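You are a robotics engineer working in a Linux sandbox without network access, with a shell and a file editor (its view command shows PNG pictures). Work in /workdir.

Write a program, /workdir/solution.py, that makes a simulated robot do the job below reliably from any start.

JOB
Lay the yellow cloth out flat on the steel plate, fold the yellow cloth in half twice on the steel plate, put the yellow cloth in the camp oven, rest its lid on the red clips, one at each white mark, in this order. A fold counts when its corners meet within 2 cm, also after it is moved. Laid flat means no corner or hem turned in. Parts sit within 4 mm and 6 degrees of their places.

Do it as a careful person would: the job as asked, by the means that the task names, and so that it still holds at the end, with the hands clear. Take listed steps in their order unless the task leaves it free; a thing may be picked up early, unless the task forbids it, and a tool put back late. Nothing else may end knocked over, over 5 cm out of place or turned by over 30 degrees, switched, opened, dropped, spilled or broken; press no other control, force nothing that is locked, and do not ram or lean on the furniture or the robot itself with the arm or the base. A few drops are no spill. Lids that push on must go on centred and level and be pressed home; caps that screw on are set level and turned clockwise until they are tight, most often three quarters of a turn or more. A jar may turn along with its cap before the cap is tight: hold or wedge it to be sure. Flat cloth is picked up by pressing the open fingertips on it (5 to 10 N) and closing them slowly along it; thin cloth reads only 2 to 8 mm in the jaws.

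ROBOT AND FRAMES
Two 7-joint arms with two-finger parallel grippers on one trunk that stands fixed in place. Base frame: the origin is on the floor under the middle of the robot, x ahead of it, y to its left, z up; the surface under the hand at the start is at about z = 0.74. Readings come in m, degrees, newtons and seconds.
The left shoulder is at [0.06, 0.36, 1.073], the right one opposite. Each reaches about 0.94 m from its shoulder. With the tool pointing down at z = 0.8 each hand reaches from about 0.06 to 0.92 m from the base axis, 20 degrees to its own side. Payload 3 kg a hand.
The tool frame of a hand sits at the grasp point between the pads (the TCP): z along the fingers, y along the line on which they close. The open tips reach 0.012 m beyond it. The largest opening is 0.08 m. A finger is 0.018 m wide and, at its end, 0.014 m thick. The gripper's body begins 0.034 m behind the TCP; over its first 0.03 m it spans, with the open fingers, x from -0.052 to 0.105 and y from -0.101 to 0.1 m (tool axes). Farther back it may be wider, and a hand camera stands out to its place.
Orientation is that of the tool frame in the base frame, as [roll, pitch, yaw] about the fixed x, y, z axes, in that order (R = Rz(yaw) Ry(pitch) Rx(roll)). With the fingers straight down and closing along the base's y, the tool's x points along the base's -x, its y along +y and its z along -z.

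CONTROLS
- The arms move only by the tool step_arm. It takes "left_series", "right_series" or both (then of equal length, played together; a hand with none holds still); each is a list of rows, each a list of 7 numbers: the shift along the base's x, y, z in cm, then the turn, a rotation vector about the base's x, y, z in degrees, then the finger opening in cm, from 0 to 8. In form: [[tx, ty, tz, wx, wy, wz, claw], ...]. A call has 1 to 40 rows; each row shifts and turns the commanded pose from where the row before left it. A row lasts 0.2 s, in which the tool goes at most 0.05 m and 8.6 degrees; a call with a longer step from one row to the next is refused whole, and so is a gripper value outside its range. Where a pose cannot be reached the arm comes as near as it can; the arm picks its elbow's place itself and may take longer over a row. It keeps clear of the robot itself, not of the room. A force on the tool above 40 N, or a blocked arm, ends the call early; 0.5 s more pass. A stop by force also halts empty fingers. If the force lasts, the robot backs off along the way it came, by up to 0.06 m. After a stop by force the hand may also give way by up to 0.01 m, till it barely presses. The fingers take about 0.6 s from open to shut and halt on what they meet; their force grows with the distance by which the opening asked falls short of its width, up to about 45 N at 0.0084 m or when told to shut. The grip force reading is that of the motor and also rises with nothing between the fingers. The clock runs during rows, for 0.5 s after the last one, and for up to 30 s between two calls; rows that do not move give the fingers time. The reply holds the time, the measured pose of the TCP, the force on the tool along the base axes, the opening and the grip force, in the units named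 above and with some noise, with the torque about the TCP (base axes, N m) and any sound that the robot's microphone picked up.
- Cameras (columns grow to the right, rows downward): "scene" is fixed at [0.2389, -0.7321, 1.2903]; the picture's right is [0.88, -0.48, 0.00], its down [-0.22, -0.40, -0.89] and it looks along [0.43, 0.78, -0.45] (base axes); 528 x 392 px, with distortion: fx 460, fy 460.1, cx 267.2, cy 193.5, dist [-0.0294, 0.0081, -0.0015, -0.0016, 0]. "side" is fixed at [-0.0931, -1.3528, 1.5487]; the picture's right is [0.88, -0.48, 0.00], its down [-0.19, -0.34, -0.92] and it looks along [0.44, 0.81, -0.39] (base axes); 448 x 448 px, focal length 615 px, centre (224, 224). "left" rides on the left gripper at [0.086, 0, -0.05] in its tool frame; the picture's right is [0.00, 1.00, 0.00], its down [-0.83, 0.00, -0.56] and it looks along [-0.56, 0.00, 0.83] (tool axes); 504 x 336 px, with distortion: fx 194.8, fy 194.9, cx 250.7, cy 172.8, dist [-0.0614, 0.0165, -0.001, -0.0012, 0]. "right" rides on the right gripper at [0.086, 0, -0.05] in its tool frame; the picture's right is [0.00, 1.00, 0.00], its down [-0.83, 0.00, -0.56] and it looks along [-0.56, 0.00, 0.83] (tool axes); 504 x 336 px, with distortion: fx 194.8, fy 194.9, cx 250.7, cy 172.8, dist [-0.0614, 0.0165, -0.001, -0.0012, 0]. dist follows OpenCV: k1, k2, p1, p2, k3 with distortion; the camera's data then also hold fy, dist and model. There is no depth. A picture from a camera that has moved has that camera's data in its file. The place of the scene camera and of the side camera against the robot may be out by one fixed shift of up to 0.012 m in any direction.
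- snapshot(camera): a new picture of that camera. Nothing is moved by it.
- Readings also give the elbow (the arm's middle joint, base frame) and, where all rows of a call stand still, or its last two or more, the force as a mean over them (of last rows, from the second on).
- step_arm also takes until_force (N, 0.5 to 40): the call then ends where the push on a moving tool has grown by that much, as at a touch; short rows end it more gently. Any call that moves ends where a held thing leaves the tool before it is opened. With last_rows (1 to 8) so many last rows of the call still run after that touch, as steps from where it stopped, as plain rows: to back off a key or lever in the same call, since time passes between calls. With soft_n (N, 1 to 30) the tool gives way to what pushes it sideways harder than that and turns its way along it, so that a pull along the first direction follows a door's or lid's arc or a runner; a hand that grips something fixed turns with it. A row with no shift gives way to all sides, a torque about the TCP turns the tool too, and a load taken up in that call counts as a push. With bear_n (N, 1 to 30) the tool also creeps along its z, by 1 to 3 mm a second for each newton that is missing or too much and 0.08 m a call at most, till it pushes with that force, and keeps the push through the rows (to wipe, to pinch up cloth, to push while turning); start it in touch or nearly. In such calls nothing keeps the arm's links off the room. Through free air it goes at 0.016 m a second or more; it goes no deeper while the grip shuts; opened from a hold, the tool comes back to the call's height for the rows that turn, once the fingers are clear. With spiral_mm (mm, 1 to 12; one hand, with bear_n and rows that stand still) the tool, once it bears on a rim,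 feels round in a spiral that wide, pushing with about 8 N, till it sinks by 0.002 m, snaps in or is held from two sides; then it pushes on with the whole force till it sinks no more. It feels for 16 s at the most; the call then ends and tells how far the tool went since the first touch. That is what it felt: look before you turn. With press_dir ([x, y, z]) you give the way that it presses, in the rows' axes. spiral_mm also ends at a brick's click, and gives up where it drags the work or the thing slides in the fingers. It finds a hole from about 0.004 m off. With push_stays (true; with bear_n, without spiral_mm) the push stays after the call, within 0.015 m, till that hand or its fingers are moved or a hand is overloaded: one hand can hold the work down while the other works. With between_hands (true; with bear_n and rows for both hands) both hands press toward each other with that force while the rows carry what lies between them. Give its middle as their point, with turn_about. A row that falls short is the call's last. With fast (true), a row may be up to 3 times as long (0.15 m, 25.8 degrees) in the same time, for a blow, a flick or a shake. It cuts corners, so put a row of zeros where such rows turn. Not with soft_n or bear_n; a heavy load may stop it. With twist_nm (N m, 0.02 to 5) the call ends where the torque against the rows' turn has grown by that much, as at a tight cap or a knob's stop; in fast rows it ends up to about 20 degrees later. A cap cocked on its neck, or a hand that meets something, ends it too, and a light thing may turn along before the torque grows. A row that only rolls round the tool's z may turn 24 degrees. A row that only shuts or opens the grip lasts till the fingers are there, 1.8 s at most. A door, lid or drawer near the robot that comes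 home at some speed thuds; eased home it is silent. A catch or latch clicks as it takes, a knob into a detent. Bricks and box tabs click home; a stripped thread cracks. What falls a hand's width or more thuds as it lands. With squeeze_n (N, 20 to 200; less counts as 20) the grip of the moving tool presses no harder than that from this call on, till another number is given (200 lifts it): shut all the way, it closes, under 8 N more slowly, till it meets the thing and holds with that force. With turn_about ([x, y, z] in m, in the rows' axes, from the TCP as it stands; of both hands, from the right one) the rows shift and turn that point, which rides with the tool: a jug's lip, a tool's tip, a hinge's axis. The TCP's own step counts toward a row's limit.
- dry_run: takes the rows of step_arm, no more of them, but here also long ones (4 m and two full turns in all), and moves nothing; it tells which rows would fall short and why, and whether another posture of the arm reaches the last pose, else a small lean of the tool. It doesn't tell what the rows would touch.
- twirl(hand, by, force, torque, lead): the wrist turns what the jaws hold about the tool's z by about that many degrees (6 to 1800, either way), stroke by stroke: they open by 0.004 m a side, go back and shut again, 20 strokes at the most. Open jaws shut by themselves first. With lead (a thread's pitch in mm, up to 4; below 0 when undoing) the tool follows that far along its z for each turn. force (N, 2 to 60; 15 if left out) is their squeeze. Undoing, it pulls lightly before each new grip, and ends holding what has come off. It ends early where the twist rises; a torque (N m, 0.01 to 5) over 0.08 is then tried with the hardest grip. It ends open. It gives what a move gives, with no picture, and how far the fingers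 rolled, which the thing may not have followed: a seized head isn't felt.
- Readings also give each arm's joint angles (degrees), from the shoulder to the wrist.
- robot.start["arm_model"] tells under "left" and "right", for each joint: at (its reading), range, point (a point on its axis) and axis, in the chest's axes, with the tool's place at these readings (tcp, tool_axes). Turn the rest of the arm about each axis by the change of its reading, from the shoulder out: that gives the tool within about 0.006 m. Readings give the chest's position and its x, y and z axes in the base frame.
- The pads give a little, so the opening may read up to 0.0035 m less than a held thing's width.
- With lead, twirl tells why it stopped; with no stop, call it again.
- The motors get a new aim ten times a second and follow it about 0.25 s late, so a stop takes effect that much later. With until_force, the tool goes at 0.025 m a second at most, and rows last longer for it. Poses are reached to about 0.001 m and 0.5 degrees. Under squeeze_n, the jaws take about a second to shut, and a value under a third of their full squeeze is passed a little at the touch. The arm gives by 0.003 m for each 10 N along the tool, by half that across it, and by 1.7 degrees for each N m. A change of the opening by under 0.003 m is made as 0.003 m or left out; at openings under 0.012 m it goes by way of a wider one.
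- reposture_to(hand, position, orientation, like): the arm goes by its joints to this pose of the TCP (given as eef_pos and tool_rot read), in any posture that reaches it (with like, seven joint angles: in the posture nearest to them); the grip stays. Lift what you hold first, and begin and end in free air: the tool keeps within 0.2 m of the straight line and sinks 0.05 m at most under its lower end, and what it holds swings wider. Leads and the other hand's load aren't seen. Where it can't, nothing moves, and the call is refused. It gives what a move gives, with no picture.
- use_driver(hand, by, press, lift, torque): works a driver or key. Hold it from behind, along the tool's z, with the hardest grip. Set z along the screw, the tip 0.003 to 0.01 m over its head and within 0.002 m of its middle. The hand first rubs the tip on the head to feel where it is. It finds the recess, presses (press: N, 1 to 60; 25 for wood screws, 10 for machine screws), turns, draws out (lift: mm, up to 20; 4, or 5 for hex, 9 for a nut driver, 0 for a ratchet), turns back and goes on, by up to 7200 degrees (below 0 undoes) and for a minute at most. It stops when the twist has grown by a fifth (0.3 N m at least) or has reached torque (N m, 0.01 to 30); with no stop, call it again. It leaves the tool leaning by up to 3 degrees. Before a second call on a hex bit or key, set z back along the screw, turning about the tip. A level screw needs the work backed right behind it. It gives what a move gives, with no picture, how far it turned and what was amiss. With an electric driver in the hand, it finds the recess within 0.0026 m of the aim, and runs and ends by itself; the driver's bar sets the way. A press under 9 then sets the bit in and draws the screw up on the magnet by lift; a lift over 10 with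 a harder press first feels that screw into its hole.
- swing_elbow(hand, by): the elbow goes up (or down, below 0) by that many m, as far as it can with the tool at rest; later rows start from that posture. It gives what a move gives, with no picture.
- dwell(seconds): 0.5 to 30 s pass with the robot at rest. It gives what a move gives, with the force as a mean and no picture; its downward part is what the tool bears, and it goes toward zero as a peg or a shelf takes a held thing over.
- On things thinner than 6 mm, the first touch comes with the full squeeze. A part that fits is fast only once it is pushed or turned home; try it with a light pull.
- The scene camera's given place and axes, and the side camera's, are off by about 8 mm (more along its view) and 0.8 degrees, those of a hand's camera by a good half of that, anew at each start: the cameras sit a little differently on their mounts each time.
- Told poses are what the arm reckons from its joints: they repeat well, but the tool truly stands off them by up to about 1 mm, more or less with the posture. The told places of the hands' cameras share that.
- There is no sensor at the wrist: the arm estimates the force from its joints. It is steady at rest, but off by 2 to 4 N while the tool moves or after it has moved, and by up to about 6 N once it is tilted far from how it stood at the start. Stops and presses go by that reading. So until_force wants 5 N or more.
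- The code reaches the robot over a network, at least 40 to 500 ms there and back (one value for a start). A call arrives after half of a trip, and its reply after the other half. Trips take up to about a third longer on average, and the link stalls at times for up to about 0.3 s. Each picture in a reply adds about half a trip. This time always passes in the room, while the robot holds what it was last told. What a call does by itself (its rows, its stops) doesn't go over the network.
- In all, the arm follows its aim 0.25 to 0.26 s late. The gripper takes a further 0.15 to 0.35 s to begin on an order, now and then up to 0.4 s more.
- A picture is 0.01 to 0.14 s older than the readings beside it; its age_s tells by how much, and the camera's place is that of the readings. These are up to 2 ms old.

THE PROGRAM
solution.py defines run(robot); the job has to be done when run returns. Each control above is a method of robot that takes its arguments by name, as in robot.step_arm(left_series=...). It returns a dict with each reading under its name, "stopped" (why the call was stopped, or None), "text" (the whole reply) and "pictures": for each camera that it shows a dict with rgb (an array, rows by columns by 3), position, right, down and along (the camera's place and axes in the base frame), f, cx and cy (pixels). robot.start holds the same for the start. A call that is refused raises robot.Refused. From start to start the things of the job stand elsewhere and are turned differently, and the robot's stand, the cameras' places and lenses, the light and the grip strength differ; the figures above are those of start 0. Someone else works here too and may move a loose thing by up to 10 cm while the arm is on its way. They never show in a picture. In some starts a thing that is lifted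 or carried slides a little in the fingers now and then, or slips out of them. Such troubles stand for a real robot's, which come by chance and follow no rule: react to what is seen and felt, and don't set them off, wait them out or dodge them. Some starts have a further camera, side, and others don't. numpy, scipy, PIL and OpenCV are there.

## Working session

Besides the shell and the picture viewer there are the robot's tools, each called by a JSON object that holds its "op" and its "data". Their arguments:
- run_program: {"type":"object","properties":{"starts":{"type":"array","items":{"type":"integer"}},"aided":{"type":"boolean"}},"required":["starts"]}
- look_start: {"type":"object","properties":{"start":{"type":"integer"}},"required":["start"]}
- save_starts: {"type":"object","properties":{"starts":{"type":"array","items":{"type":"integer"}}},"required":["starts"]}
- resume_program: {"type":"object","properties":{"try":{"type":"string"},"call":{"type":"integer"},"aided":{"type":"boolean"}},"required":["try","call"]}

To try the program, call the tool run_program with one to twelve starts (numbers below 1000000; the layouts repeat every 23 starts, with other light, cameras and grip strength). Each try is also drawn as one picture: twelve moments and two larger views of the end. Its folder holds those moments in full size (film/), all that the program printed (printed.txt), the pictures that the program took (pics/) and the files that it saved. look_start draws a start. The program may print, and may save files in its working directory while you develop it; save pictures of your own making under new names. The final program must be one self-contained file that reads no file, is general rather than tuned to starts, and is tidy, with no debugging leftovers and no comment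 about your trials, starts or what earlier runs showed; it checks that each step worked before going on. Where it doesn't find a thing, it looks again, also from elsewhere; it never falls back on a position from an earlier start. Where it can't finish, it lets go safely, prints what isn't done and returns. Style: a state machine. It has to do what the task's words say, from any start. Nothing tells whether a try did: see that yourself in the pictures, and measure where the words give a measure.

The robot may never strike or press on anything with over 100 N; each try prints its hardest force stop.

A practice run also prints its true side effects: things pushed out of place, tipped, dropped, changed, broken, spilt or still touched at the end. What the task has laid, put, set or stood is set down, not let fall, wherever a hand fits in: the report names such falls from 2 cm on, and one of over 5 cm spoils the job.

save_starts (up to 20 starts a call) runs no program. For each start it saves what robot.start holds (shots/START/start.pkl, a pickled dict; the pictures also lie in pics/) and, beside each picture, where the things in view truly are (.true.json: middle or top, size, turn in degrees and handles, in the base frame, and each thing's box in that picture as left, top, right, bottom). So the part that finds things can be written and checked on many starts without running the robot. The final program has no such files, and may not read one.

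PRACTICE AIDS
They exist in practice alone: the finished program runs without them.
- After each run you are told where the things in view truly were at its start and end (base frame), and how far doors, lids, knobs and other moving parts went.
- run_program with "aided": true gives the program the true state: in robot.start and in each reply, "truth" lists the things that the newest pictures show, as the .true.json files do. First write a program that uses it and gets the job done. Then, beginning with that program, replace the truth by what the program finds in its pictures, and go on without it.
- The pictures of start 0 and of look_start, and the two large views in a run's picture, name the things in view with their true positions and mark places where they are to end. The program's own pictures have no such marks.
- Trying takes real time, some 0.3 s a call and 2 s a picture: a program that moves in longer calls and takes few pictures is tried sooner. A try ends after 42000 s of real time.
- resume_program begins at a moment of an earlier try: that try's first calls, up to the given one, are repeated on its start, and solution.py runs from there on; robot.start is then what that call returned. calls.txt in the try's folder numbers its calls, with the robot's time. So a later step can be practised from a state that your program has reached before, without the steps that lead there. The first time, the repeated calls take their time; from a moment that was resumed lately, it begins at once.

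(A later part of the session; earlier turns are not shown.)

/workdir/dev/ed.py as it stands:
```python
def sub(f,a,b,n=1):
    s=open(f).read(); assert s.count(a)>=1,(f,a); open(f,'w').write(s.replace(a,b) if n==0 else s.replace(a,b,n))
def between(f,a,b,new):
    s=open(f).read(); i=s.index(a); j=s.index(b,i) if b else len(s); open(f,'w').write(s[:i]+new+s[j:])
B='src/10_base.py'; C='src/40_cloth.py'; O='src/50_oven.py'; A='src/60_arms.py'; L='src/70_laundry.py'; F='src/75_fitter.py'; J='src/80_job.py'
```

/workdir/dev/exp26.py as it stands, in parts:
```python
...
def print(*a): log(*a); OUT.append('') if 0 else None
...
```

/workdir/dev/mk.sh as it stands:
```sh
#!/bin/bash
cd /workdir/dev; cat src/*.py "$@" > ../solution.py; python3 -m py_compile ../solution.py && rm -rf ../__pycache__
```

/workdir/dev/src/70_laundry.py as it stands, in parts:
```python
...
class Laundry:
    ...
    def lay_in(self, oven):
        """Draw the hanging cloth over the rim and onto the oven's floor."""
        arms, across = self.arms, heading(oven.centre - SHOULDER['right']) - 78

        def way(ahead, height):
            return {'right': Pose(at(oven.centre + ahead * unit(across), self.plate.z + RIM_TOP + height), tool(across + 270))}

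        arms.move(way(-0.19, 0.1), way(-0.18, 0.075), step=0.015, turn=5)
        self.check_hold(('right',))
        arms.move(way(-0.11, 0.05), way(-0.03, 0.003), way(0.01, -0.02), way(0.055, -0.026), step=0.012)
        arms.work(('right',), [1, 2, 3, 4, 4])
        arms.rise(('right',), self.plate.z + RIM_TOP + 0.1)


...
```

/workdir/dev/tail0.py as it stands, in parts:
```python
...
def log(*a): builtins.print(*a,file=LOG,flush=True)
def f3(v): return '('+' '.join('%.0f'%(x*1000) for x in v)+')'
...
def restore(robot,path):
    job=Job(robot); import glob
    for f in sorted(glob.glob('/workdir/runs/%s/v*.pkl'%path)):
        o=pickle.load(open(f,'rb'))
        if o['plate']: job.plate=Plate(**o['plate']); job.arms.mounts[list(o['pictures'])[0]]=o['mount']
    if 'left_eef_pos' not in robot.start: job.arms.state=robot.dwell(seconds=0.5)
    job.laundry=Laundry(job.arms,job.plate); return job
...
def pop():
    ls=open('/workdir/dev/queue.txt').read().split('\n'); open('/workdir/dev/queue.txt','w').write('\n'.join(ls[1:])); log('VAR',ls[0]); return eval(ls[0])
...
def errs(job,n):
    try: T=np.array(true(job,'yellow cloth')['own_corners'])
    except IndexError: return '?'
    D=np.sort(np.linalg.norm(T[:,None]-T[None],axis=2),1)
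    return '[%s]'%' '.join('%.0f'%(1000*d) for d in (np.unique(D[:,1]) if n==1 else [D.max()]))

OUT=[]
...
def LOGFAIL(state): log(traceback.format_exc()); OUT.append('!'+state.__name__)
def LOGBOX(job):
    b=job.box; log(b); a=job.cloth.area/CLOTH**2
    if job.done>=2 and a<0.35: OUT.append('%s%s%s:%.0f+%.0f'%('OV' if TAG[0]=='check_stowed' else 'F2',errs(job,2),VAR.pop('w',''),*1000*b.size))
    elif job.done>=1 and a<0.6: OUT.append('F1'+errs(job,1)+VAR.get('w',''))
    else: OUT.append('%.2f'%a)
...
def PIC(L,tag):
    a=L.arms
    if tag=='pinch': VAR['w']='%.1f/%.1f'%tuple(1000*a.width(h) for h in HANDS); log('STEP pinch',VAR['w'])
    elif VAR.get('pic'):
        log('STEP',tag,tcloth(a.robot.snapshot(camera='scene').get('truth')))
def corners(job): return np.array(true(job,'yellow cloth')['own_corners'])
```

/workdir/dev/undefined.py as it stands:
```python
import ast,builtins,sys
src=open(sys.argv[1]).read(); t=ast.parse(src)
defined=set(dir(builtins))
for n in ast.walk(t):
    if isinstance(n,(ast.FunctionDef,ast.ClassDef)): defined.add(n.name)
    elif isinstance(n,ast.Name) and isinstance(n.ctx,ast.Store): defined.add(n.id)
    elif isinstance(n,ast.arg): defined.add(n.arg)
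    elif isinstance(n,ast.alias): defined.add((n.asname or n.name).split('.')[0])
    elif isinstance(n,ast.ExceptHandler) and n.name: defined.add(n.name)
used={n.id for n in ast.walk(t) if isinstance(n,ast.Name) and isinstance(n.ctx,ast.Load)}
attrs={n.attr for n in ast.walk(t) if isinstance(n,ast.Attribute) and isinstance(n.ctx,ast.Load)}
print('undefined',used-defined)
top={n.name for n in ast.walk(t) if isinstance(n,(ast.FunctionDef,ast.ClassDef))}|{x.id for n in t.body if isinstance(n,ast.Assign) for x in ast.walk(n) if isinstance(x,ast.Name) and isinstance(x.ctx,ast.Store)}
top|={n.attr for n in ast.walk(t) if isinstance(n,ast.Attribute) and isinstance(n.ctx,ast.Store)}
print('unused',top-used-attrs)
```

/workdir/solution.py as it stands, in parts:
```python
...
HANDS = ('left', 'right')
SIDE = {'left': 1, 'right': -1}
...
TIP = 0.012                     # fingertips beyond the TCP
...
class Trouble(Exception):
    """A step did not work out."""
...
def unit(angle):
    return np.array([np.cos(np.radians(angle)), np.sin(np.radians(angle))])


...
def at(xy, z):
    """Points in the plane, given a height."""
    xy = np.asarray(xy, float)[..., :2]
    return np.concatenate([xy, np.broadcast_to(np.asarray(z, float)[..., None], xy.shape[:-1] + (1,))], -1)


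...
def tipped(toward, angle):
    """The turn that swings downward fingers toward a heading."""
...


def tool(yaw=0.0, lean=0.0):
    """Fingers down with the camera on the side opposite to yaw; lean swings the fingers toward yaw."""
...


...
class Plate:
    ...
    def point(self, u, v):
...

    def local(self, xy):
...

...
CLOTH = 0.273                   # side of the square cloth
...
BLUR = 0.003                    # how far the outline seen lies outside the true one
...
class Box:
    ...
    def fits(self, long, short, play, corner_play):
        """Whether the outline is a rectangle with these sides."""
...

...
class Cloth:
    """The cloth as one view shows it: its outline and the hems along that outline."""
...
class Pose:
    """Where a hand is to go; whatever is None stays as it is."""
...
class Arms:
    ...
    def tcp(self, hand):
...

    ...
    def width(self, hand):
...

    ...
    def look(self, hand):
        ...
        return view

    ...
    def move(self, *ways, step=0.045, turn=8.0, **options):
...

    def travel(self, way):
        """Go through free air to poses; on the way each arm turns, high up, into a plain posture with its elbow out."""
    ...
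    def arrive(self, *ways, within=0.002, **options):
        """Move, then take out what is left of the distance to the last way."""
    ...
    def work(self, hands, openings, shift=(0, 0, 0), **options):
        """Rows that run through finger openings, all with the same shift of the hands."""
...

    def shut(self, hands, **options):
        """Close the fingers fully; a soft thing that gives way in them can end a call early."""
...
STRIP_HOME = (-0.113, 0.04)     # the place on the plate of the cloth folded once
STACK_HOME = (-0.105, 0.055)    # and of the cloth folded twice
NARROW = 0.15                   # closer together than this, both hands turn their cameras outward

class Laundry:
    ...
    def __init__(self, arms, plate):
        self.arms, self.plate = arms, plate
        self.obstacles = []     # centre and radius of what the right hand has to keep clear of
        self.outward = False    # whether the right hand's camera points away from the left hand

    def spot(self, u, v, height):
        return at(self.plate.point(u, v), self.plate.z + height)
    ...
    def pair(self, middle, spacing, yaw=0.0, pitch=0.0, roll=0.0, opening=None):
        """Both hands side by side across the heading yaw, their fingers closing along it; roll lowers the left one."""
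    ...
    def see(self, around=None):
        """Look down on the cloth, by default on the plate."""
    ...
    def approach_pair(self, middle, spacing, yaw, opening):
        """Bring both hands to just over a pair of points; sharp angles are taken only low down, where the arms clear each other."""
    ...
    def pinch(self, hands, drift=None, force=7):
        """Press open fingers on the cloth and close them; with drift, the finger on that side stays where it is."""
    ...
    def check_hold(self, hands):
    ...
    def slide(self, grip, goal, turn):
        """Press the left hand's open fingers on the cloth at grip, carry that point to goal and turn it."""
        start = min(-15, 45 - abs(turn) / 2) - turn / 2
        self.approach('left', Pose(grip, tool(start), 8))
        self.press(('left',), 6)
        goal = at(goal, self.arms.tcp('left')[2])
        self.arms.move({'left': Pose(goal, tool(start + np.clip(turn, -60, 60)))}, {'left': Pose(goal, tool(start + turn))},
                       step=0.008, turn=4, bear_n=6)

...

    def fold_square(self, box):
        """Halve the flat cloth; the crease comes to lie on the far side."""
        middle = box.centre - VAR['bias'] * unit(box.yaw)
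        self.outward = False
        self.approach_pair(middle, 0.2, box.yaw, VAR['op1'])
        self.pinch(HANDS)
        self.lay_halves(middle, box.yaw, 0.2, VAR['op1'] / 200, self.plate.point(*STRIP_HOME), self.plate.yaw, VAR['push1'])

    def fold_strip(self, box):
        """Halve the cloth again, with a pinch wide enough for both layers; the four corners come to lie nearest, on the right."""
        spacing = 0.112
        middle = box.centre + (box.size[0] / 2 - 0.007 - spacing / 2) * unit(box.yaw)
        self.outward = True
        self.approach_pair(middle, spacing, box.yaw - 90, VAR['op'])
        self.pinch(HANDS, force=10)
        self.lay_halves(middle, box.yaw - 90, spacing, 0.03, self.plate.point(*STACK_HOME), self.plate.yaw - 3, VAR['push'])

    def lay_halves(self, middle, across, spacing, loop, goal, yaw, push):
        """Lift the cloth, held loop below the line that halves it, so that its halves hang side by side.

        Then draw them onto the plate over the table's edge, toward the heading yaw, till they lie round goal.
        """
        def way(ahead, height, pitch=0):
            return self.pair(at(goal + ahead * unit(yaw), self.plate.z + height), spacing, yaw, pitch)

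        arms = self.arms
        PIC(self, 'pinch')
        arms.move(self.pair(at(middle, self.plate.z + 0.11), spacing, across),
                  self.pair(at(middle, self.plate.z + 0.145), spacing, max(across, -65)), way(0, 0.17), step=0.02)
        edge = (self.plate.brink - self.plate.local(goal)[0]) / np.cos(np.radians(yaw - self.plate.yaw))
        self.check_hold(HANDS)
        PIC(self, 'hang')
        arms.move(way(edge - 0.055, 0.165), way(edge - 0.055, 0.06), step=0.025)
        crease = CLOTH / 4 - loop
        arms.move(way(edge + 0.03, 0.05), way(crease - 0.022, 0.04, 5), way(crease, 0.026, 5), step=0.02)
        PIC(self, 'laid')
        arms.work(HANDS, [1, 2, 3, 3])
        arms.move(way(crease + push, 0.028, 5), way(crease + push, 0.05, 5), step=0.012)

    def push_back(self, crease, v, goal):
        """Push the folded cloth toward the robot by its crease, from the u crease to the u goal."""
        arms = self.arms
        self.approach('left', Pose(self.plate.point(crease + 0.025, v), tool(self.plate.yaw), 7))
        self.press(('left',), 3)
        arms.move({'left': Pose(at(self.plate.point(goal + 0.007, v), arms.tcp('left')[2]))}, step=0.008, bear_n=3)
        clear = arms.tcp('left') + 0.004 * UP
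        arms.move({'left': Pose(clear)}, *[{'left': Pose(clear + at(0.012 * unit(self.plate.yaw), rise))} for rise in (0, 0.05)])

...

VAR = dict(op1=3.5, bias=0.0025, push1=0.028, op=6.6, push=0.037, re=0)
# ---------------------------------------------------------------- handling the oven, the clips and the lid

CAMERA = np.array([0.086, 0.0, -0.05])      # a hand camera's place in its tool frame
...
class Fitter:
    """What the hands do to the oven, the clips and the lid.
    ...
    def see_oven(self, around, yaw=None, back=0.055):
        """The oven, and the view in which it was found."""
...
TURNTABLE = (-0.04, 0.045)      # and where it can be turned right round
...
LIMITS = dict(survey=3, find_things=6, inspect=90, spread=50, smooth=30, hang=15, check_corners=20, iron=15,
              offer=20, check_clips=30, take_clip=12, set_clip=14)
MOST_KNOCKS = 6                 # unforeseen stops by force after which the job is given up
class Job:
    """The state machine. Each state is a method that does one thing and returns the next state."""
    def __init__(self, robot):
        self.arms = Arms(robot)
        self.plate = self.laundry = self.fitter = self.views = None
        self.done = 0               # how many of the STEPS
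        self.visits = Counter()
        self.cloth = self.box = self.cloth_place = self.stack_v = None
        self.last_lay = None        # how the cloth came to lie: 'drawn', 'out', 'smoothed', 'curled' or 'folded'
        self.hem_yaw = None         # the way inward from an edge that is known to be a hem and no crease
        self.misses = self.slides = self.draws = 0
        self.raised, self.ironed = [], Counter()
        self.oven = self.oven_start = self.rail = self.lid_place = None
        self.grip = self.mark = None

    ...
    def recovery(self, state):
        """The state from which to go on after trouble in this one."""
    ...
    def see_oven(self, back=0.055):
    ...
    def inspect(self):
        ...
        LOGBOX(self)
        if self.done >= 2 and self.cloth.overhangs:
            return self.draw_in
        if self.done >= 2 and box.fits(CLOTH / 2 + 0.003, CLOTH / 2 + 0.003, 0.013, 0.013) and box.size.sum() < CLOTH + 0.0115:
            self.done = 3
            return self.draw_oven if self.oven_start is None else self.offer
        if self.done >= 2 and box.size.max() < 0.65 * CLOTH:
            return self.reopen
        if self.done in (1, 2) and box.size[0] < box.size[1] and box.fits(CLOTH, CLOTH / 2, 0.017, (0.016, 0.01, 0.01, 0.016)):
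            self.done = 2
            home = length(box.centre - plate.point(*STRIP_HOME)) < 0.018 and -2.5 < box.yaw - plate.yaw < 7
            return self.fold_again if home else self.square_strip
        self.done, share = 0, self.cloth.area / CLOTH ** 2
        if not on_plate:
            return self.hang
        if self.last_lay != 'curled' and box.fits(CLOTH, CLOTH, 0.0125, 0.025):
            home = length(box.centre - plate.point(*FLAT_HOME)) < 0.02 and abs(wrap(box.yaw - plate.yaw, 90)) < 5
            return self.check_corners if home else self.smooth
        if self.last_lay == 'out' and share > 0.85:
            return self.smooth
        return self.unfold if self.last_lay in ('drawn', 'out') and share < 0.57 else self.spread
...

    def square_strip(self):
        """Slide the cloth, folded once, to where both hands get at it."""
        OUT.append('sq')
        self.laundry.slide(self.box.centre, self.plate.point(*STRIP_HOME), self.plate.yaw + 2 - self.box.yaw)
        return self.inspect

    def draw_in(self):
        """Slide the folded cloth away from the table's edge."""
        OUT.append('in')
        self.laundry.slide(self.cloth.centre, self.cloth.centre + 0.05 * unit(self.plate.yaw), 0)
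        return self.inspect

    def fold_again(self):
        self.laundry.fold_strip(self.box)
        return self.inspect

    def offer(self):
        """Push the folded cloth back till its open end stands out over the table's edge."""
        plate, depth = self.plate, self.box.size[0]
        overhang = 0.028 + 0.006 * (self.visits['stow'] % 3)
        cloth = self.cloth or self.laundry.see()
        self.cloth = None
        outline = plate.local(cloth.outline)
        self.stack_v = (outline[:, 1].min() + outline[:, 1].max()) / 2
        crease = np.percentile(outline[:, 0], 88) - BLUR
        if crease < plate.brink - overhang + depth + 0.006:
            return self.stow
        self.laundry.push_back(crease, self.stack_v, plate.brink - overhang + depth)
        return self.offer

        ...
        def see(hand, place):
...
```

```bash
cd /workdir/dev; python3 - <<'EOF'
from ed import *
sub(L,"""STACK_HOME = (-0.105, 0.055)    # and of the cloth folded twice
""","""STRIP_LANE = 0.015              # the v along which it is folded again
STRIP_END = 0.0155              # how far its end is to stand out over the table's edge for that
""")
sub(L,"""        self.outward = False    # whether the right hand's camera points away from the left hand
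""","""        self.outward = False    # whether the right hand's camera points away from the left hand
        self.felt_z = plate.z   # the plate's height as last felt through the cloth
""")
sub(L,"""        goal = at(goal, self.arms.tcp('left')[2])
""","""        goal = at(goal, self.arms.tcp('left')[2])
        self.felt_z = goal[2] - TIP - 0.001
""")
between(L,"    def fold_square(self, box):","    def push_back(",'''    def fold_square(self, box):
        """Lift the flat cloth by the line that halves it, and draw the two hanging halves onto the plate over the table's edge."""
        def way(u, height, pitch=0):
            return self.pair(self.spot(u, STRIP_HOME[1], height), spacing, self.plate.yaw, pitch)

        arms, spacing, middle = self.arms, 0.2, box.centre - 0.0025 * unit(box.yaw)
        edge, crease = self.plate.brink, STRIP_HOME[0] + CLOTH / 4 - 0.0175
        self.outward = False
        self.approach_pair(middle, spacing, box.yaw, 3.5)
        self.pinch(HANDS)
        arms.move(self.pair(at(middle, self.plate.z + 0.11), spacing, box.yaw), way(STRIP_HOME[0], 0.17), step=0.02)
        self.check_hold(HANDS)
        arms.move(way(edge - 0.055, 0.165), way(edge - 0.055, 0.06), step=0.025)
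        arms.move(way(edge + 0.03, 0.05), way(crease - 0.022, 0.04, 5), way(crease, 0.026, 5), step=0.02)
        arms.work(HANDS, [1, 2, 3, 3])
        arms.move(way(crease + 0.028, 0.028, 5), way(crease + 0.028, 0.05, 5), step=0.012)

    def end_pair(self, u, v, height, pitch, opening=0, turn=0):
        """Both hands at the strip's end, given by the tips of their nearer fingers; u counts from the table's edge."""
        yaw = self.plate.yaw + turn
        swing, across = tipped(yaw, pitch), at(0.053 * unit(yaw + 90), 0)
        middle = at(self.plate.point(self.plate.brink + u, v), self.felt_z + height) + swing @ at(opening / 200 * unit(yaw), TIP)
        return {hand: Pose(middle + SIDE[hand] * across, swing @ tool(yaw - 90 * SIDE[hand], 15), opening) for hand in HANDS}

    def take_end(self, overhang, v, turn):
        """Raise the end of the strip that stands out over the table's edge with the nearer fingers, and take it by its faces."""
        def way(u, height, pitch=26, opening=8):
            return self.end_pair(u, v - 0.002, height, pitch, opening, turn)

        arms, u = self.arms, min(0.006 - overhang, -0.005)
        start = way(0, 0, 0)
        for hand, pose in start.items():
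            pose.place = self.spot(-0.12, 0.02 + 0.17 * SIDE[hand], 0.22)
        arms.travel(start)
        arms.move(way(0.05, 0.15, 0), way(0, 0.08, 10), way(-0.03, 0.03), way(-0.03, -0.026), step=0.025, turn=5)
        arms.arrive(way(u, -0.026), step=0.008)
        arms.move(way(u, 0.011), way(u, 0.011), step=0.003)
        with suppress(Slipped):
            arms.move(way(u, 0.012, opening=0), step=0.002)
        arms.shut(HANDS)
        PIC(self, 'pinch')
        if not all(0.0019 < arms.width(hand) < 0.0031 for hand in HANDS):
            arms.move(way(u, 0.012, opening=3), way(-0.03, 0.012, opening=4), way(-0.02, 0.07, 10, 4), step=0.005)
            raise Trouble('the fingers do not hold just the two layers')

    def free_end(self, v):
        """How far from the table's edge the free end of the held strip lies, and the v of its middle."""
        ends, sides = [], []
        for hand in HANDS:
            cloth = Cloth(self.arms.look(hand), self.plate.point(self.plate.brink + 0.08, v), 0.11, self.plate, self.plate.z + 0.001)
            ahead, aside = ((self.plate.local(cloth.outline) - (self.plate.brink, v)) * (1, SIDE[hand])).T
            own = (0.015 < aside) & (aside < 0.05)
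            ends.append(np.median(ahead[own & (ahead < ahead[own].min() + 0.01)]) + BLUR)
            sides.append(SIDE[hand] * np.median(aside[(aside > 0.03) & (np.abs(ahead - ends[-1] - 0.025) < 0.012)]))
        LOGEND(self, v, ends, sides)
        return np.mean(ends), v + np.mean(sides)

    def fold_strip(self, v):
        """Hang the strip from its held end, draw its free end onto the plate, and lay the held end back on that."""
        def way(u, height, pitch=0, opening=0):
            return self.end_pair(u, v - 0.002, height, pitch, opening)

        arms = self.arms
        arms.move(way(0.01, 0.07, 20), way(0.03, 0.16, 10), way(0.02, 0.27, 5), step=0.02, turn=5)
        self.check_hold(HANDS)
        arms.move(way(-0.055, 0.28), way(-0.055, 0.2), way(0.02, 0.15), way(0.1, 0.135), way(0.207, 0.135),
                  way(0.175, 0.128, 8), way(0.14, 0.105, 16), way(0.14, 0.105, 16), step=0.02, turn=5)
        self.check_hold(HANDS)
        end, v = self.free_end(v)
        arms.move(way(end + 0.06, 0.06, 24), step=0.012)
        arms.arrive(way(end + 0.015, 0.016, 26), step=0.008)
        PIC(self, 'placed')
        arms.move(*[way(end + u, 0.016, 26, opening) for u, opening in ((0.012, 1), (0.006, 2), (-0.004, 3))], step=0.002)
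        arms.move(way(end - 0.01, 0.06, 15, 3), step=0.012)

''')
sub(L,"""

VAR = dict(op1=3.5, bias=0.0025, push1=0.028, op=6.6, push=0.037, re=0)""","""

VAR = dict(re=1)""")
between(J,"        if self.done in (1, 2) and box.size[0] < box.size[1]","        self.done, share = 0,","""        lengthwise = int(box.size[0] > box.size[1])
        if self.done in (1, 2) and box.fits(CLOTH, CLOTH / 2, 0.017, np.roll((0.016, 0.01, 0.01, 0.016), -lengthwise)):
            self.done = 2
            return self.offer_end if lengthwise else self.turn_strip
""")
between(J,"    def square_strip(self):","    def draw_in(self):",'''    def turn_strip(self):
        """Turn the cloth, folded once, so that one end of this strip points to the robot."""
        OUT.append('t')
        self.laundry.slide(self.box.centre, self.plate.point(TURNTABLE[0], STRIP_LANE), self.plate.yaw - 90 - self.box.yaw)
        return self.inspect

''')
between(J,"    def fold_again(self):","    def offer(self):",'''    def offer_end(self):
        """Slide the strip till its end stands out a little over the table's edge."""
        plate, box = self.plate, self.box
        u, v = plate.local(box.centre)
        overhang, turn = plate.brink + CLOTH - u - box.size[0] / 2, box.yaw - plate.yaw
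        if abs(overhang - STRIP_END) < 0.0035 and abs(turn) < 1.5 and abs(v - STRIP_LANE) < 0.012:
            self.strip = overhang, v - np.radians(turn) * (u - plate.brink), turn
            LOGSTRIP(self)
            return self.fold_again
        OUT.append('o')
        self.laundry.slide(box.centre, plate.point(u + overhang - STRIP_END, STRIP_LANE), -turn)
        self.box = self.laundry.see().box()
        return self.offer_end

    def fold_again(self):
        self.laundry.take_end(*self.strip)
        self.laundry.fold_strip(self.strip[1])
        return self.inspect

''')
sub(J,"self.cloth = self.box = self.cloth_place = self.stack_v = None","self.cloth = self.box = self.cloth_place = self.strip = self.stack_v = None")
sub(J,"offer=20,","offer_end=20, offer=20,")
sub('tail0.py',"def corners(job):","""def loc(L,v): 
    L.arms.truth=L.arms.robot.snapshot(camera='scene').get('truth',[]) if VAR.get('aid',1) else []
    T=[t for t in L.arms.truth if t['name']=='yellow cloth']
    return np.array([np.r_[L.plate.local(q)-[L.plate.brink,v],q[2]-0.741] for q in sorted(T[0]['own_corners'])]) if T else np.zeros((4,3))
def LOGSTRIP(job):
    o,v,t=job.strip; Q=loc(job.laundry,v); log('STRIP %.1f %.0f %.1f'%(1000*o,1000*v,t),*[f3(q) for q in Q]); OUT.append('ov%.0f'%(1000*o)+f3(Q[0,::2])+f3(Q[1,::2]))
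def LOGEND(L,v,ends,sides):
    Q=loc(L,v); log('END',f3(ends),f3(sides),*[f3(q) for q in Q]); OUT.append('e%.0f/%.0f,%.0f'%(1000*np.mean(ends),*1000*Q[:2,0]))
def corners(job):""")
sub('tail0.py',"""    elif VAR.get('pic'):""","""    elif tag=='placed': Q=loc(L,0); log('PLACED',f3(np.r_[L.plate.local(a.tcp('left'))-[L.plate.brink,0],a.tcp('left')[2]-0.741]),*[f3(q) for q in Q]); OUT.append('tab%.0f,%.0f'%tuple(1000*((np.sort(Q[:,2])[2:]-0.016)/0.9)))
    elif VAR.get('pic'):""")
sub('tail0.py',"""OUT.append('%s%s%s:%.0f+%.0f'%('OV' if TAG[0]=='check_stowed' else 'F2',errs(job,2),VAR.pop('w',''),*1000*b.size))""","""OUT.append('%s%s%s:%.0f+%.0f'%('OV' if TAG[0]=='check_stowed' else 'F2',errs(job,2),VAR.pop('w',''),*1000*b.size)+stackrel(job))""")
sub('tail0.py',"def LOGBOX(job):","""def stackrel(job):
    try: Q=corners(job)
    except IndexError: return ''
    Q=Q[np.argsort(Q[:,2])]; return ''.join(f3(q[:2]) for q in (Q-Q[0])[1:]) if TAG[0]=='inspect' else ''
def LOGBOX(job):""")
sub('tail0.py',"""OUT.append('F1'+errs(job,1)+VAR.get('w',''))""","""OUT.append('F1'+errs(job,1)+VAR.pop('w',''))""")
EOF
cat exp26.py; cat out.sh
cat > exp41.py <<'EOF'
class One(Job):
    def inspect(self):
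        nxt=Job.inspect(self)
        if self.done>=3 or nxt==self.reopen or self.arms.state['t']>1100: return None
        return nxt
def run(robot):
    job=One(robot)
    try: job.run()
    except Exception: log(traceback.format_exc()); OUT.append('CRASH')
    log('OUT',*OUT)
EOF
cat > exp42.py <<'EOF'
def run(robot):
    V=pop(); job=restore(robot,V['run']); job.fitter=Fitter(job.arms,job.plate); job.done=V.get('done',1); VAR.update(V)
    job.oven_start=V.get('drawn'); state=getattr(job,V.get('state','inspect'))
    if V.get('oven'): job.see_oven()
    try:
        for _ in range(V.get('n',20)):
            job.visits[state.__name__]+=1; TAG[0]=state.__name__
            try: state=state()
            except Trouble as t: LOGFAIL(state); print(t); state=job.recovery(state)
            if not state or state.__name__ in V.get('stop',('reopen','draw_oven')): break
    except Exception: log(traceback.format_exc()); OUT.append('CRASH')
    print(*OUT)
EOF
./mk.sh tail0.py exp42.py; python3 undefined.py ../solution.py; echo "dict(run='125_start12')" > queue.txt
```

```text
_print=print
def print(*a): log(*a); OUT.append('') if 0 else None
def run(robot):
    k=variant(robot); job=Job(robot)
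    try: job.run()
    except Exception: log(traceback.format_exc()); OUT.append('CRASH')
    log('OUT',*OUT); _print('done',job.done)
#!/bin/bash
grep -H '^OUT' /workdir/runs/$1_start*/log.txt | sed 's/.*_start//; s/\/log.txt:OUT//; s/E([^)]*)/E/g' | sort -n | cut -c1-${2:-600}
undefined set()
unused {'NP', 'handpic', 'scene', 'clipstate', 'variant'}
```

{"op": "resume_program", "data": {"try": "125_start12", "call": 199, "aided": true}}

```text
start 12: the program ran to its end; ended at 460 s after 63 calls; force stops 0; side effects: none; picture: runs/132_start12/film.png
truly, at the start (base frame, m): yellow cloth middle [0.676, 0.537, 0.759], its own corners [[0.672, 0.545, 0.741], [0.682, 0.451, 0.746], [0.697, 0.455, 0.763], [0.602, 0.611, 0.741]], 29% lying open; steel plate top [0.765, 0.085, 0.74], turned -90.0 degrees; oven top [0.817, -0.255, 0.766], turned -98.0 degrees; camp oven middle [0.817, -0.255, 0.786], turned -98.0 degrees; rim clip middle [0.587, -0.128, 0.76], turned -86.0 degrees; rim clip middle [0.591, -0.182, 0.76], turned -86.0 degrees; rim clip middle [0.595, -0.236, 0.76], turned -86.0 degrees; rim clip middle [0.599, -0.289, 0.76], turned -86.0 degrees; rim clip middle [0.603, -0.343, 0.76], turned -86.0 degrees; camp oven lid middle [0.934, 0.462, 0.766], turned -73.0 degrees; clip board middle [0.595, -0.236, 0.752], turned -86.0 degrees
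truly, at the end (base frame, m): yellow cloth middle [0.655, 0.104, 0.745], its own corners [[0.586, 0.165, 0.743], [0.591, 0.171, 0.741], [0.586, 0.167, 0.746], [0.586, 0.162, 0.744]], 26% lying open; steel plate top [0.765, 0.085, 0.74], turned -90.0 degrees; oven top [0.817, -0.255, 0.766], turned -98.0 degrees; camp oven middle [0.817, -0.255, 0.786], turned -98.0 degrees; rim clip middle [0.587, -0.128, 0.76], turned -86.0 degrees; rim clip middle [0.591, -0.182, 0.76], turned -86.0 degrees; rim clip middle [0.595, -0.236, 0.76], turned -86.0 degrees; rim clip middle [0.599, -0.289, 0.76], turned -86.0 degrees; rim clip middle [0.603, -0.343, 0.76], turned -86.0 degrees; camp oven lid middle [0.934, 0.462, 0.766], turned -73.0 degrees; clip board middle [0.595, -0.236, 0.752], turned -86.0 degrees
F1[5 5] t F1[5 6] o ov14(-17 -6)(-14 -10) e44/45,50 tab11,17 F2[11]2.8/2.8:141+141(-5 -6)(-5 -9)(-5 -4)
```

```bash
cd /workdir/dev; grep -E "^(STRIP|END|PLACED|Box)" ../runs/132_start12/log.txt | sed -E 's/([0-9]\.[0-9]{4})[0-9]+/\1/g; s/array|np.float64//g' | cut -c1-200
```

```text
Box(centre=([0.6551, 0.1220]), yaw=(1.1448), size=([0.1370, 0.2781]), side_gaps=([0.0017, 0.0017, 0.0018, 0.0028]), corner_gaps=([0.        , 0.        , 0.0008, 0.        ]))
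Box(centre=([0.7257, 0.0978]), yaw=(1.1678), size=([0.2799, 0.1389]), side_gaps=([0.0016, 0.0024, 0.0032, 0.0023]), corner_gaps=([0.0009, 0.0012, 0.        , 0.        ]))
STRIP 14.4 16 -0.5 (-17 67 -6) (-14 63 -10) (255 66 5) (258 64 1)
END (46 42) (71 -69) (45 66 2) (50 71 0) (136 65 122) (137 60 117)
PLACED (54 68 27) (39 81 2) (45 87 0) (53 82 31) (55 77 26)
Box(centre=([0.6569, 0.1011]), yaw=(1.5715), size=([0.1414, 0.1414]), side_gaps=([0.0013, 0.0012, 0.0016, 0.0012]), corner_gaps=([0.0009, 0.0030, 0.        , 0.        ]))
```

```bash
cd /workdir/dev; tail -1 ../runs/132_start12/calls.txt; echo "dict(run='125_start12',done=2,stop=('check_clips','reopen'))" > queue.txt; cat src/75_fitter.py
```

```text
262 459.9 s snapshot
# ---------------------------------------------------------------- handling the oven, the clips and the lid

CAMERA = np.array([0.086, 0.0, -0.05])      # a hand camera's place in its tool frame
CLOSE_UP = 0.125                # the camera's height over a clip or its place
OVERVIEW = 0.24                 # and over the oven or the lid


def leaning(toward):
    """Fingers swung toward a heading, which adds reach and points the camera straight down."""
    return tool(toward + 180, -30)


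class Fitter:
    """What the hands do to the oven, the clips and the lid.

    A part and its place are looked at from like poses, so that the camera's errors cancel.
    """

    def __init__(self, arms, plate):
        self.arms, self.z = arms, plate.z

    def look_down(self, hand, xy, z, toward=0.0, opening=None):
        """The view from a camera at this place, or as near to it as the arm reaches."""
        arm, axes = xy - SHOULDER[hand], leaning(toward)
        place = at(SHOULDER[hand] + arm * min(1.0, (0.89 if z < self.z + 0.24 else 0.84) / length(arm)), z) - axes @ CAMERA
        shift = place - self.arms.tcp(hand)
        if length(shift[:2]) > 0.15 or abs(shift[2]) > 0.07 or np.trace(axes.T @ self.arms.axes(hand)) < 2.9:
            above = {hand: Pose(at(place, max(place[2], self.z + 0.17)), axes, opening)}
            if cramped(hand, place, axes):
                self.arms.wing(hand, leaning(-SIDE[hand]), opening)
                self.arms.move(above)
            else:
                self.arms.travel(above)
        self.arms.arrive({hand: Pose(place, axes, opening)})
        return self.arms.look(hand)

    def see_round(self, hand, around, radius, z, back=0.0):
        """A view of a round edge from above its middle, or from so far back; and where that middle is."""
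        for _ in range(3):
            view = self.look_down(hand, around - [back, 0], z + OVERVIEW, opening=None if self.arms.holds(hand) else 8)
            around, last = vote_circle(view, around, 0.16, radius, z), around
            if length(around - last) < 0.025:
                break
        return view, around

    def see_oven(self, around, yaw=None, back=0.055):
        """The oven, and the view in which it was found."""
        view, around = self.see_round('right', around, RIM - WALL / 2, self.z + RIM_TOP, back)
        return find_oven(view, around, self.z, yaw), view

    def see_lid(self, hand, around, z):
        return find_lid(*self.see_round(hand, around, LID - WALL, z + LID_EDGE), z)

    def draw_oven(self, oven, shift, turn):
        """Pinch the oven's wall and draw it along; taken beside the line of pull, it turns by itself."""
        arms, side = self.arms, heading(shift) - np.degrees(np.arcsin(np.clip(0.06 * np.radians(turn) / length(shift), -0.7, 0.7)))

        def way(share, height, opening=None):
            angle = side + share * turn
            return {'right': Pose(at(ring(oven.centre + share * shift, RIM, angle), self.z + RIM_TOP + height), tool(angle - 90), opening)}

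        arms.travel(way(0, 0.07, 3))
        arms.arrive(way(0, 0.025))
        if arms.move(way(0, 0.001), step=0.004, until_force=10):
            raise Trouble('the fingers met the rim of the oven')
        arms.work(('right',), [0, 0])
        if not 0.002 < arms.width('right') < 0.01:
            raise Trouble('the wall of the oven is not in the fingers')
        arms.move(way(1, 0.001), step=0.004, turn=2)
        arms.work(('right',), [3, 3])
        arms.rise(('right',), self.z + RIM_TOP + 0.06)

    def clip_grip(self, xy, toward, z):
        """The pose whose fingertips stand on a rail or rim of height z, at the two ends of a clip at xy."""
        axes = leaning(toward)
        return Pose(at(xy - 0.0025 * unit(toward), z) - TIP * axes[:, 2], axes)

    def see_clip(self, clip, top, toward):
        """A clip from straight above, followed if it is no longer where it was."""
        for _ in range(4):
            view = self.look_down('right', clip.place, top + CLOSE_UP, toward, 3.2)
            seen = find_clips(view, clip.place, 0.13, top)
            if not seen:
                break
            clip = seen[0]
            if length(clip.place - view.place[:2]) < 0.008:
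                return find_clips(view, clip.place, 0.018, top)[0]
        raise Trouble('the clip is not in sight')

    def take_clip(self, clip, seat, toward):
        """Lift a clip by its ends off a rail or rim; returns how far ahead of and above the intended grip it is held."""
        arms = self.arms
        clip = self.see_clip(clip, seat + CLIP_BACK, toward)
        LOGCLIP(self, clip)
        if np.abs(clip.size - CLIP).max() > 0.003:
            raise Trouble('a clip does not stand upright')
        toward += wrap(clip.yaw + 90 - toward, 180)
        arms.move({'right': self.clip_grip(clip.place, toward, seat + 0.03)})
        arms.arrive({'right': self.clip_grip(clip.place, toward, seat + 0.009)}, within=0.0006, step=0.02)
        if arms.move({'right': Pose(arms.tcp('right') - 0.0078 * UP)}, step=0.003, until_force=12):
            raise Trouble('the fingers met the clip too soon')
        arms.work(('right',), [0, 0, 0])
        self.check_clip()
        grip = arms.tcp('right') - self.clip_grip(clip.place, toward, seat).place
        arms.move({'right': Pose(arms.tcp('right') + 0.03 * UP)}, step=0.006)
        self.check_clip()
        return grip[:2] @ unit(toward), grip[2]

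    def check_clip(self):
        if abs(self.arms.width('right') - CLIP[0] + 0.001) > 0.003:
            raise Slipped('the clip is not in the fingers')

    def facing(self, oven, mark):
        """The heading, inward or outward, that the right hand leans to at a mark."""
        reach = heading(ring(oven.centre, RIM, mark) - SHOULDER['right']) - 25
        return reach + wrap(mark - reach, 180)

    def see_mark(self, oven, mark):
        seat = self.z + RIM_TOP
        view = self.look_down('right', ring(oven.centre, RIM - 0.014, mark), seat + CLIP_BACK + CLOSE_UP, self.facing(oven, mark))
        place = spot_mark(view, ring(oven.centre, RIM - WALL / 2, mark), mark, seat)
        LOGMARK(self, place, mark)
        return place

    def set_clip(self, place, seat, toward, grip):
        """Lower the held clip onto a rim or rail, feeling for its slot, and let go once it is borne."""
        arms = self.arms
        for offset in (0, 0.8, -0.8, 1.6, -1.6, 2.4, -2.4, 3.2, -3.2):
            self.check_clip()
            aim = self.clip_grip(place + (grip[0] + offset / 1000) * unit(toward), toward, seat + grip[1])
            arms.arrive({'right': Pose(aim.place + 0.022 * UP, aim.axes)}, within=0.0005, step=0.02)
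            borne = arms.move({'right': Pose(arms.tcp('right') - 0.031 * UP)}, step=0.003, until_force=8)
            short = arms.tcp('right')[2] - aim.place[2]
            if borne and abs(short) < 0.006:
                break
            arms.move({'right': Pose(at(arms.tcp('right'), aim.place[2] + 0.024))}, step=0.01)
            if short < 0:
                raise Trouble('there is no rim under the clip')
        else:
            raise Trouble('the clip does not go over the rim')
        OUT.append('%.0f' % (offset * 10))
        arms.work(('right',), [3.2, 3.2])
        arms.move({'right': Pose(arms.tcp('right') + 0.03 * UP)}, step=0.012)

    def draw_lid(self, lid, goal):
        """Hook the left fingertips behind the lid's raised edge and draw it along the table."""
        arms, way = self.arms, unit(heading(goal - lid.centre))
        axes = leaning(heading(lid.centre - SHOULDER['left']))

        def tips(xy, height):
            return {'left': Pose(at(xy, self.z + height) - TIP * axes[:, 2], axes, 0)}

        hook = lid.centre + (LID - 0.035) * way
        arms.travel(tips(hook, 0.1))
        arms.arrive(tips(hook, 0.04))
        if arms.move(tips(hook, LID_TOP + 0.0075), step=0.004, until_force=10):
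            raise Trouble('the fingers met the lid too soon')
        arms.move(tips(goal + (LID - 0.015) * way, LID_TOP + 0.0075), step=0.008)
        arms.move(tips(goal + (LID - 0.025) * way, 0.03), tips(goal + (LID - 0.025) * way, 0.1), step=0.02)

    def lid_grip(self, hand, lid, height=0.0, opening=None):
        yaw = -90 * SIDE[hand] + wrap(lid.yaw + 90 * SIDE[hand], 180)
        return {hand: Pose(at(lid.centre, lid.z + HANDLE - 0.004 + height), tool(yaw), opening)}

    def take_lid(self, hand, lid):
        arms = self.arms
        arms.travel(self.lid_grip(hand, lid, 0.07, 5))
        arms.arrive(self.lid_grip(hand, lid, 0.035), within=0.001)
        if arms.move(self.lid_grip(hand, lid), step=0.005, until_force=10):
            raise Trouble('the fingers met the lid too soon')
        arms.work((hand,), [0, 0, 0])
        self.check_lid(hand)

    def carry_lid(self, hand, goal):
        """Take the held lid to where the Lid goal says and lower it; returns how far above that it comes to rest."""
        arms, now, aim = self.arms, self.arms.tcp(hand), self.lid_grip(hand, goal, 0.013)[hand]
        yaw = attitude(hand, arms.axes(hand))[2]
        axes = tool(yaw + wrap(goal.yaw - yaw, 180))
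        high = max(now[2], aim.place[2] - 0.013)
        high += 0.025 if high > self.z + LID_SEAT else 0.015
        arms.move({hand: Pose(at(now, high))}, step=0.008)
        arms.move({hand: Pose(at(aim.place, high), axes)}, step=0.02, turn=5)
        arms.arrive({hand: Pose(aim.place, axes)}, within=0.001, step=0.006)
        self.check_lid(hand)
        arms.move({hand: Pose(arms.tcp(hand) - 0.02 * UP)}, step=0.002, until_force=8)
        return arms.tcp(hand)[2] - aim.place[2] + 0.013

    def leave_lid(self, hand):
        self.arms.work((hand,), [2, 3, 4, 5])
        self.arms.move({hand: Pose(self.arms.tcp(hand) + 0.06 * UP)}, step=0.02)

    def check_lid(self, hand):
        if not 0.008 < self.arms.width(hand) < 0.016:
            raise Slipped('the handle of the lid is not in the fingers')
```

{"op": "resume_program", "data": {"try": "132_start12", "call": 262, "aided": true}}

```text
start 12: the program ran to its end; ended at 579 s after 74 calls; force stops 0; side effects: none; picture: runs/133_start12/film.png
truly, at the start (base frame, m): yellow cloth middle [0.676, 0.537, 0.759], its own corners [[0.672, 0.545, 0.741], [0.682, 0.451, 0.746], [0.697, 0.455, 0.763], [0.602, 0.611, 0.741]], 29% lying open; steel plate top [0.765, 0.085, 0.74], turned -90.0 degrees; oven top [0.817, -0.255, 0.766], turned -98.0 degrees; camp oven middle [0.817, -0.255, 0.786], turned -98.0 degrees; rim clip middle [0.587, -0.128, 0.76], turned -86.0 degrees; rim clip middle [0.591, -0.182, 0.76], turned -86.0 degrees; rim clip middle [0.595, -0.236, 0.76], turned -86.0 degrees; rim clip middle [0.599, -0.289, 0.76], turned -86.0 degrees; rim clip middle [0.603, -0.343, 0.76], turned -86.0 degrees; camp oven lid middle [0.934, 0.462, 0.766], turned -73.0 degrees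; clip board middle [0.595, -0.236, 0.752], turned -86.0 degrees
truly, at the end (base frame, m): yellow cloth middle [0.81, -0.29, 0.77], its own corners [[0.768, -0.373, 0.769], [0.767, -0.37, 0.767], [0.761, -0.368, 0.773], [0.77, -0.371, 0.77]], 27% lying open; steel plate top [0.765, 0.085, 0.74], turned -90.0 degrees; oven top [0.809, -0.257, 0.766], turned -102.0 degrees; camp oven middle [0.809, -0.257, 0.786], turned -102.0 degrees; rim clip middle [0.587, -0.128, 0.76], turned -86.0 degrees; rim clip middle [0.591, -0.182, 0.76], turned -86.0 degrees; rim clip middle [0.595, -0.236, 0.76], turned -86.0 degrees; rim clip middle [0.599, -0.289, 0.76], turned -86.0 degrees; rim clip middle [0.603, -0.343, 0.76], turned -86.0 degrees; camp oven lid middle [0.934, 0.462, 0.766], turned -73.0 degrees; clip board middle [0.595, -0.236, 0.752], turned -86.0 degrees
F2[11]:141+142(-5 -6)(-5 -9)(-5 -4) F2[11]:141+141(-5 -6)(-5 -9)(-5 -4) OV[10]:140+138
```

```bash
cd /workdir/dev; grep -E "^(look|Box)" ../runs/133_start12/log.txt | sed -E 's/([0-9]\.[0-9]{4})[0-9]+/\1/g; s/array|np.float64//g' | cut -c1-200; cat src/50_oven.py
```

```text
look 1 inspect left 465.3 (586 165 743)(591 171 741)(586 167 746)(586 162 744) 0.26 0.763
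Box(centre=([0.6570, 0.1008 ]), yaw=(1.5509), size=([0.1414, 0.1416]), side_gaps=([0.0014 , 0.0012, 0.0015, 0.0016]), corner_gaps=([0.0009, 0.0028, 0.        , 0.0008]))
look 2 draw_oven right 475.9 (586 165 743)(591 171 741)(586 167 746)(586 162 744) 0.26 0.763
look 3 draw_oven right 477.1 (586 165 743)(591 171 741)(586 167 746)(586 162 744) 0.26 0.763
look 4 draw_oven right 497.6 (586 165 743)(591 171 741)(586 167 746)(586 162 744) 0.26 0.763
look 5 inspect left 507.8 (586 165 743)(591 171 741)(586 167 746)(586 162 744) 0.26 0.763
Box(centre=([0.6571, 0.1006]), yaw=(1.5193), size=([0.1414, 0.1413]), side_gaps=([0.0012 , 0.0015, 0.0014, 0.0016 ]), corner_gaps=([0.0010, 0.0025, 0.        , 0.        ]))
look 6 offer left 534.3 (527 172 732)(533 177 733)(524 173 740)(525 169 736) 0.27 0.761
look 7 check_stowed right 578.5 (768 -373 769)(767 -370 767)(761 -368 773)(770 -371 770) 0.27 0.786
Box(centre=([ 0.8110, -0.2899 ]), yaw=(15.2061), size=([0.1397, 0.1382]), side_gaps=([0.0015, 0.0013, 0.0020, 0.0029 ]), corner_gaps=([0.        , 0.        , 0.0039, 0.        ]))
# ---------------------------------------------------------------- the oven, its clips and its lid

RIM = 0.128                     # radius of the middle of the oven's wall
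WALL = 0.004
MARK = 0.034                    # how far a white mark runs down the wall
RIM_TOP = 0.092                 # heights above the table
LUG_TOP = 0.07
RAIL_TOP = 0.025
OVEN_FLOOR = 0.026
LID_SEAT = 0.089                # of the lid's underside, when it rests on the clips
CLIP = np.array([0.020, 0.013])
CLIP_BACK = 0.005               # how far a clip stands above what it sits on
LID = 0.136                     # the lid's radius, and heights above its underside
LID_TOP = 0.010
LID_EDGE = 0.025
HANDLE = 0.046


@dataclass
class Oven:
    centre: np.ndarray
    yaw: float                  # heading of the white mark at right angles to the lugs; the lid's handle belongs along it

    @property
    def marks(self):
        return self.yaw + 72.0 * np.arange(5)


@dataclass
class Clip:
    place: np.ndarray
    yaw: float                  # of its length
    size: np.ndarray


@dataclass
class Lid:
    centre: np.ndarray
    yaw: float                  # of its handle
    z: float                    # of its underside


def vote_circle(view, around, reach, radius, z):
    """The likeliest centre of a circle that is darker within than without."""
    step = 0.002
    plan = Plan(view, around, reach + radius + 0.01, z, step)
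    slope = np.nan_to_num(np.dstack(np.gradient(cv2.GaussianBlur(plan.colours[..., LIGHT], (5, 5), 0.9))[::-1]))
    slope /= np.maximum(np.linalg.norm(slope, axis=2, keepdims=True), 0.06)
    ticks = np.arange(-int(radius / step) - 3, int(radius / step) + 4) * step
    spokes = np.dstack(np.meshgrid(ticks, ticks))
    radii = np.maximum(np.linalg.norm(spokes, axis=2, keepdims=True), step)
    band = np.exp(-((radii - radius) / 0.002) ** 2)
    kernel = np.float32(spokes / radii * band / band.sum())
    score = sum(cv2.filter2D(slope[..., k], -1, kernel[..., k], borderType=cv2.BORDER_CONSTANT) for k in (0, 1))
    score[np.linalg.norm(plan.xy - around, axis=2) > reach] = -1
    return plan.xy[np.unravel_index(np.argmax(score), score.shape)]


def find_rim(view, around, reach, radius, z):
    """Centre and radius of a round edge, where a dark inner wall meets its light top; None if there is none."""
    centre = vote_circle(view, around, reach, radius, z)
    angles, offsets = np.arange(0, 360, 1.5), np.arange(-0.005, 0.0051, 0.00025)
    light = view.sample(at(ring(centre, radius + offsets, angles[:, None]), z))[..., LIGHT]
    rise = ndimage.gaussian_filter1d(np.exp(light), 3, axis=1, order=1)
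    good = np.isfinite(rise).all(1) & (np.nan_to_num(rise).max(1) > 0.005)
    rise = rise[good]
    peak = np.maximum(rise - 0.6 * rise.max(1, keepdims=True), 0) * (np.abs(offsets - offsets[np.argmax(rise, 1), None]) < 0.002)
    points = ring(centre, radius + peak @ offsets / peak.sum(1), angles[good])
    if len(points) < 50:
        return None

    def gaps(x):
        return np.linalg.norm(points - x[:2], axis=1) - x[2]

    x = least_squares(gaps, np.r_[centre, radius], loss='cauchy', f_scale=0.0007).x
    LOGRIM(len(points), np.mean(np.abs(gaps(x)) < 0.0015), x[2] - radius)
    return (x[:2], x[2]) if np.mean(np.abs(gaps(x)) < 0.0015) > 0.55 and abs(x[2] - radius) < 0.005 else None


def find_marks(view, centre, top):
    """Headings of the five white marks, from their lower ends inside the wall."""
    angles = np.arange(0, 360, 0.25)
    depths = np.linspace(MARK - 0.012, MARK - 0.003, 6)
    light = np.mean([view.sample(at(ring(centre, RIM - WALL / 2, angles), top - depth))[:, LIGHT] for depth in depths], 0)
    light[unit(angles).T @ (view.place[:2] - centre) > RIM - 0.025] = np.nan
    flanks = np.maximum(np.roll(light, 18), np.roll(light, -18))
    stripe = ndimage.uniform_filter1d(np.nan_to_num(np.clip(light - flanks, 0, 1)), 15, mode='wrap').reshape(5, -1)
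    best = np.argmax(stripe.sum(0))
    if (stripe[:, best] > 0.15).sum() < 2:
        raise Trouble('the white marks are not in sight')
    return Oven(centre, angles[best]).marks


def find_oven(view, around, z, yaw=None):
    """The oven from above. A lug tells which mark is which, unless a rough yaw is given."""
    rim = find_rim(view, around, 0.16, RIM - WALL / 2, z + RIM_TOP)
    if rim is None:
        raise Trouble('the oven is not in sight')
    centre = rim[0]
    marks = find_marks(view, centre, z + RIM_TOP)
    if yaw is not None:
        return Oven(centre, min(marks, key=lambda mark: abs(wrap(mark - yaw))))

    def lug(angle):
        if unit(angle) @ (view.place[:2] - centre) < 0.03:
            return 0.0
        spots = ring(centre, RIM + 0.015, angle + np.array([[-8, -4, 0, 4, 8], [15, 16, 17, 18, 19], [-15, -16, -17, -18, -19]]))
        on, *beside = view.sample(at(spots, z + LUG_TOP)).mean(1) * (4, 0, 1)
        return np.nan_to_num(min(length(on - other) for other in beside))

    lugs = [max(lug(mark - 90), lug(mark + 90)) for mark in marks]
    LOGRIM('lug', *sorted(lugs)[-2:])
    if max(lugs) < 0.15:
        raise Trouble('no lug of the oven is in sight')
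    return Oven(centre, marks[np.argmax(lugs)])


def spot_mark(view, around, mark, top):
    """The middle of the rim at a mark, from a camera just inside the wall, which sees the mark as a small patch."""
    step, middle = 0.0002, top - MARK / 2
    ticks = np.arange(-75, 76) * step
    grid = around + ticks[:, None, None] * unit(mark) + ticks[:, None] * unit(mark + 90)
    light = np.nan_to_num(view.sample(at(grid, middle))[..., LIGHT])
    deep = abs((around - view.place[:2]) @ unit(mark)) * MARK / (view.place[2] - middle)
    patch, flank = (ndimage.uniform_filter(light, (2 * int(deep / step / 2) + 1, wide)) for wide in (39, 13))
    patch = ndimage.gaussian_filter(patch - (np.roll(flank, 30, 1) + np.roll(flank, -30, 1)) / 2, 2)[40:-40, 40:-40]
    best = np.unravel_index(np.argmax(patch), patch.shape)
    LOGRIM('patch', patch[best])
    if patch[best] < 0.15:
        raise Trouble('the white mark is not where it was')
    return grid[40:-40, 40:-40][best] + (WALL / 2 + 0.0002) * unit(mark)


def find_clips(view, around, reach, z):
    """The red things whose tops are at the height z, the nearest to around first."""
    plan = Plan(view, around, reach, z, 0.00025 if reach < 0.05 else 0.001)
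    labels, count = ndimage.label((plan.colours[..., GREEN] < -0.36) & (plan.colours[..., WARM] > 0.5))
    clips = []
    for k in range(count):
        points = plan.xy[labels == k + 1]
        if 0.4 < len(points) * plan.step ** 2 / CLIP.prod() < 4:
            middle, along = fit_line(points)
            size = np.sqrt(12) * np.std((points - middle) @ np.array([along, [-along[1], along[0]]]).T, axis=0)
            clips.append(Clip(middle, heading(along), size))
    return sorted(clips, key=lambda clip: length(clip.place - around))


def find_lid(view, around, z):
    """The lid from above, its underside taken to be at the height z."""
    rim = find_rim(view, around, 0.17, LID - WALL, z + LID_EDGE)
    if rim is None:
        raise Trouble('the lid is not in sight')
    ticks = np.arange(-0.02, 0.0201, 0.0005)

    def bar(yaw):
        grid = rim[0] + 0.5 * ticks[:, None, None] * unit(yaw + 90) + ticks[:, None] * unit(yaw)
        return np.nansum(np.diff(view.sample(at(grid, z + HANDLE))[..., LIGHT].mean(1)) ** 2)

    yaws = np.arange(-90.0, 90)
    bars = ndimage.gaussian_filter1d([bar(yaw) for yaw in yaws], 1.5, mode='wrap')
    if bars.max() <= 5 * np.median(bars):
        raise Trouble('the handle of the lid is not in sight')
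    return Lid(rim[0], yaws[np.argmax(bars)], z)
```

```bash
cd /workdir/dev; python3 - <<'EOF'
from ed import *
sub(L,"way(-0.03, 0.003), way(0.01, -0.02), way(0.055, -0.026)","way(-0.04, 0.003), way(-0.005, -0.02), way(0.033, -0.026)")
EOF
./mk.sh tail0.py exp26.py
```

```text
(no output)
```

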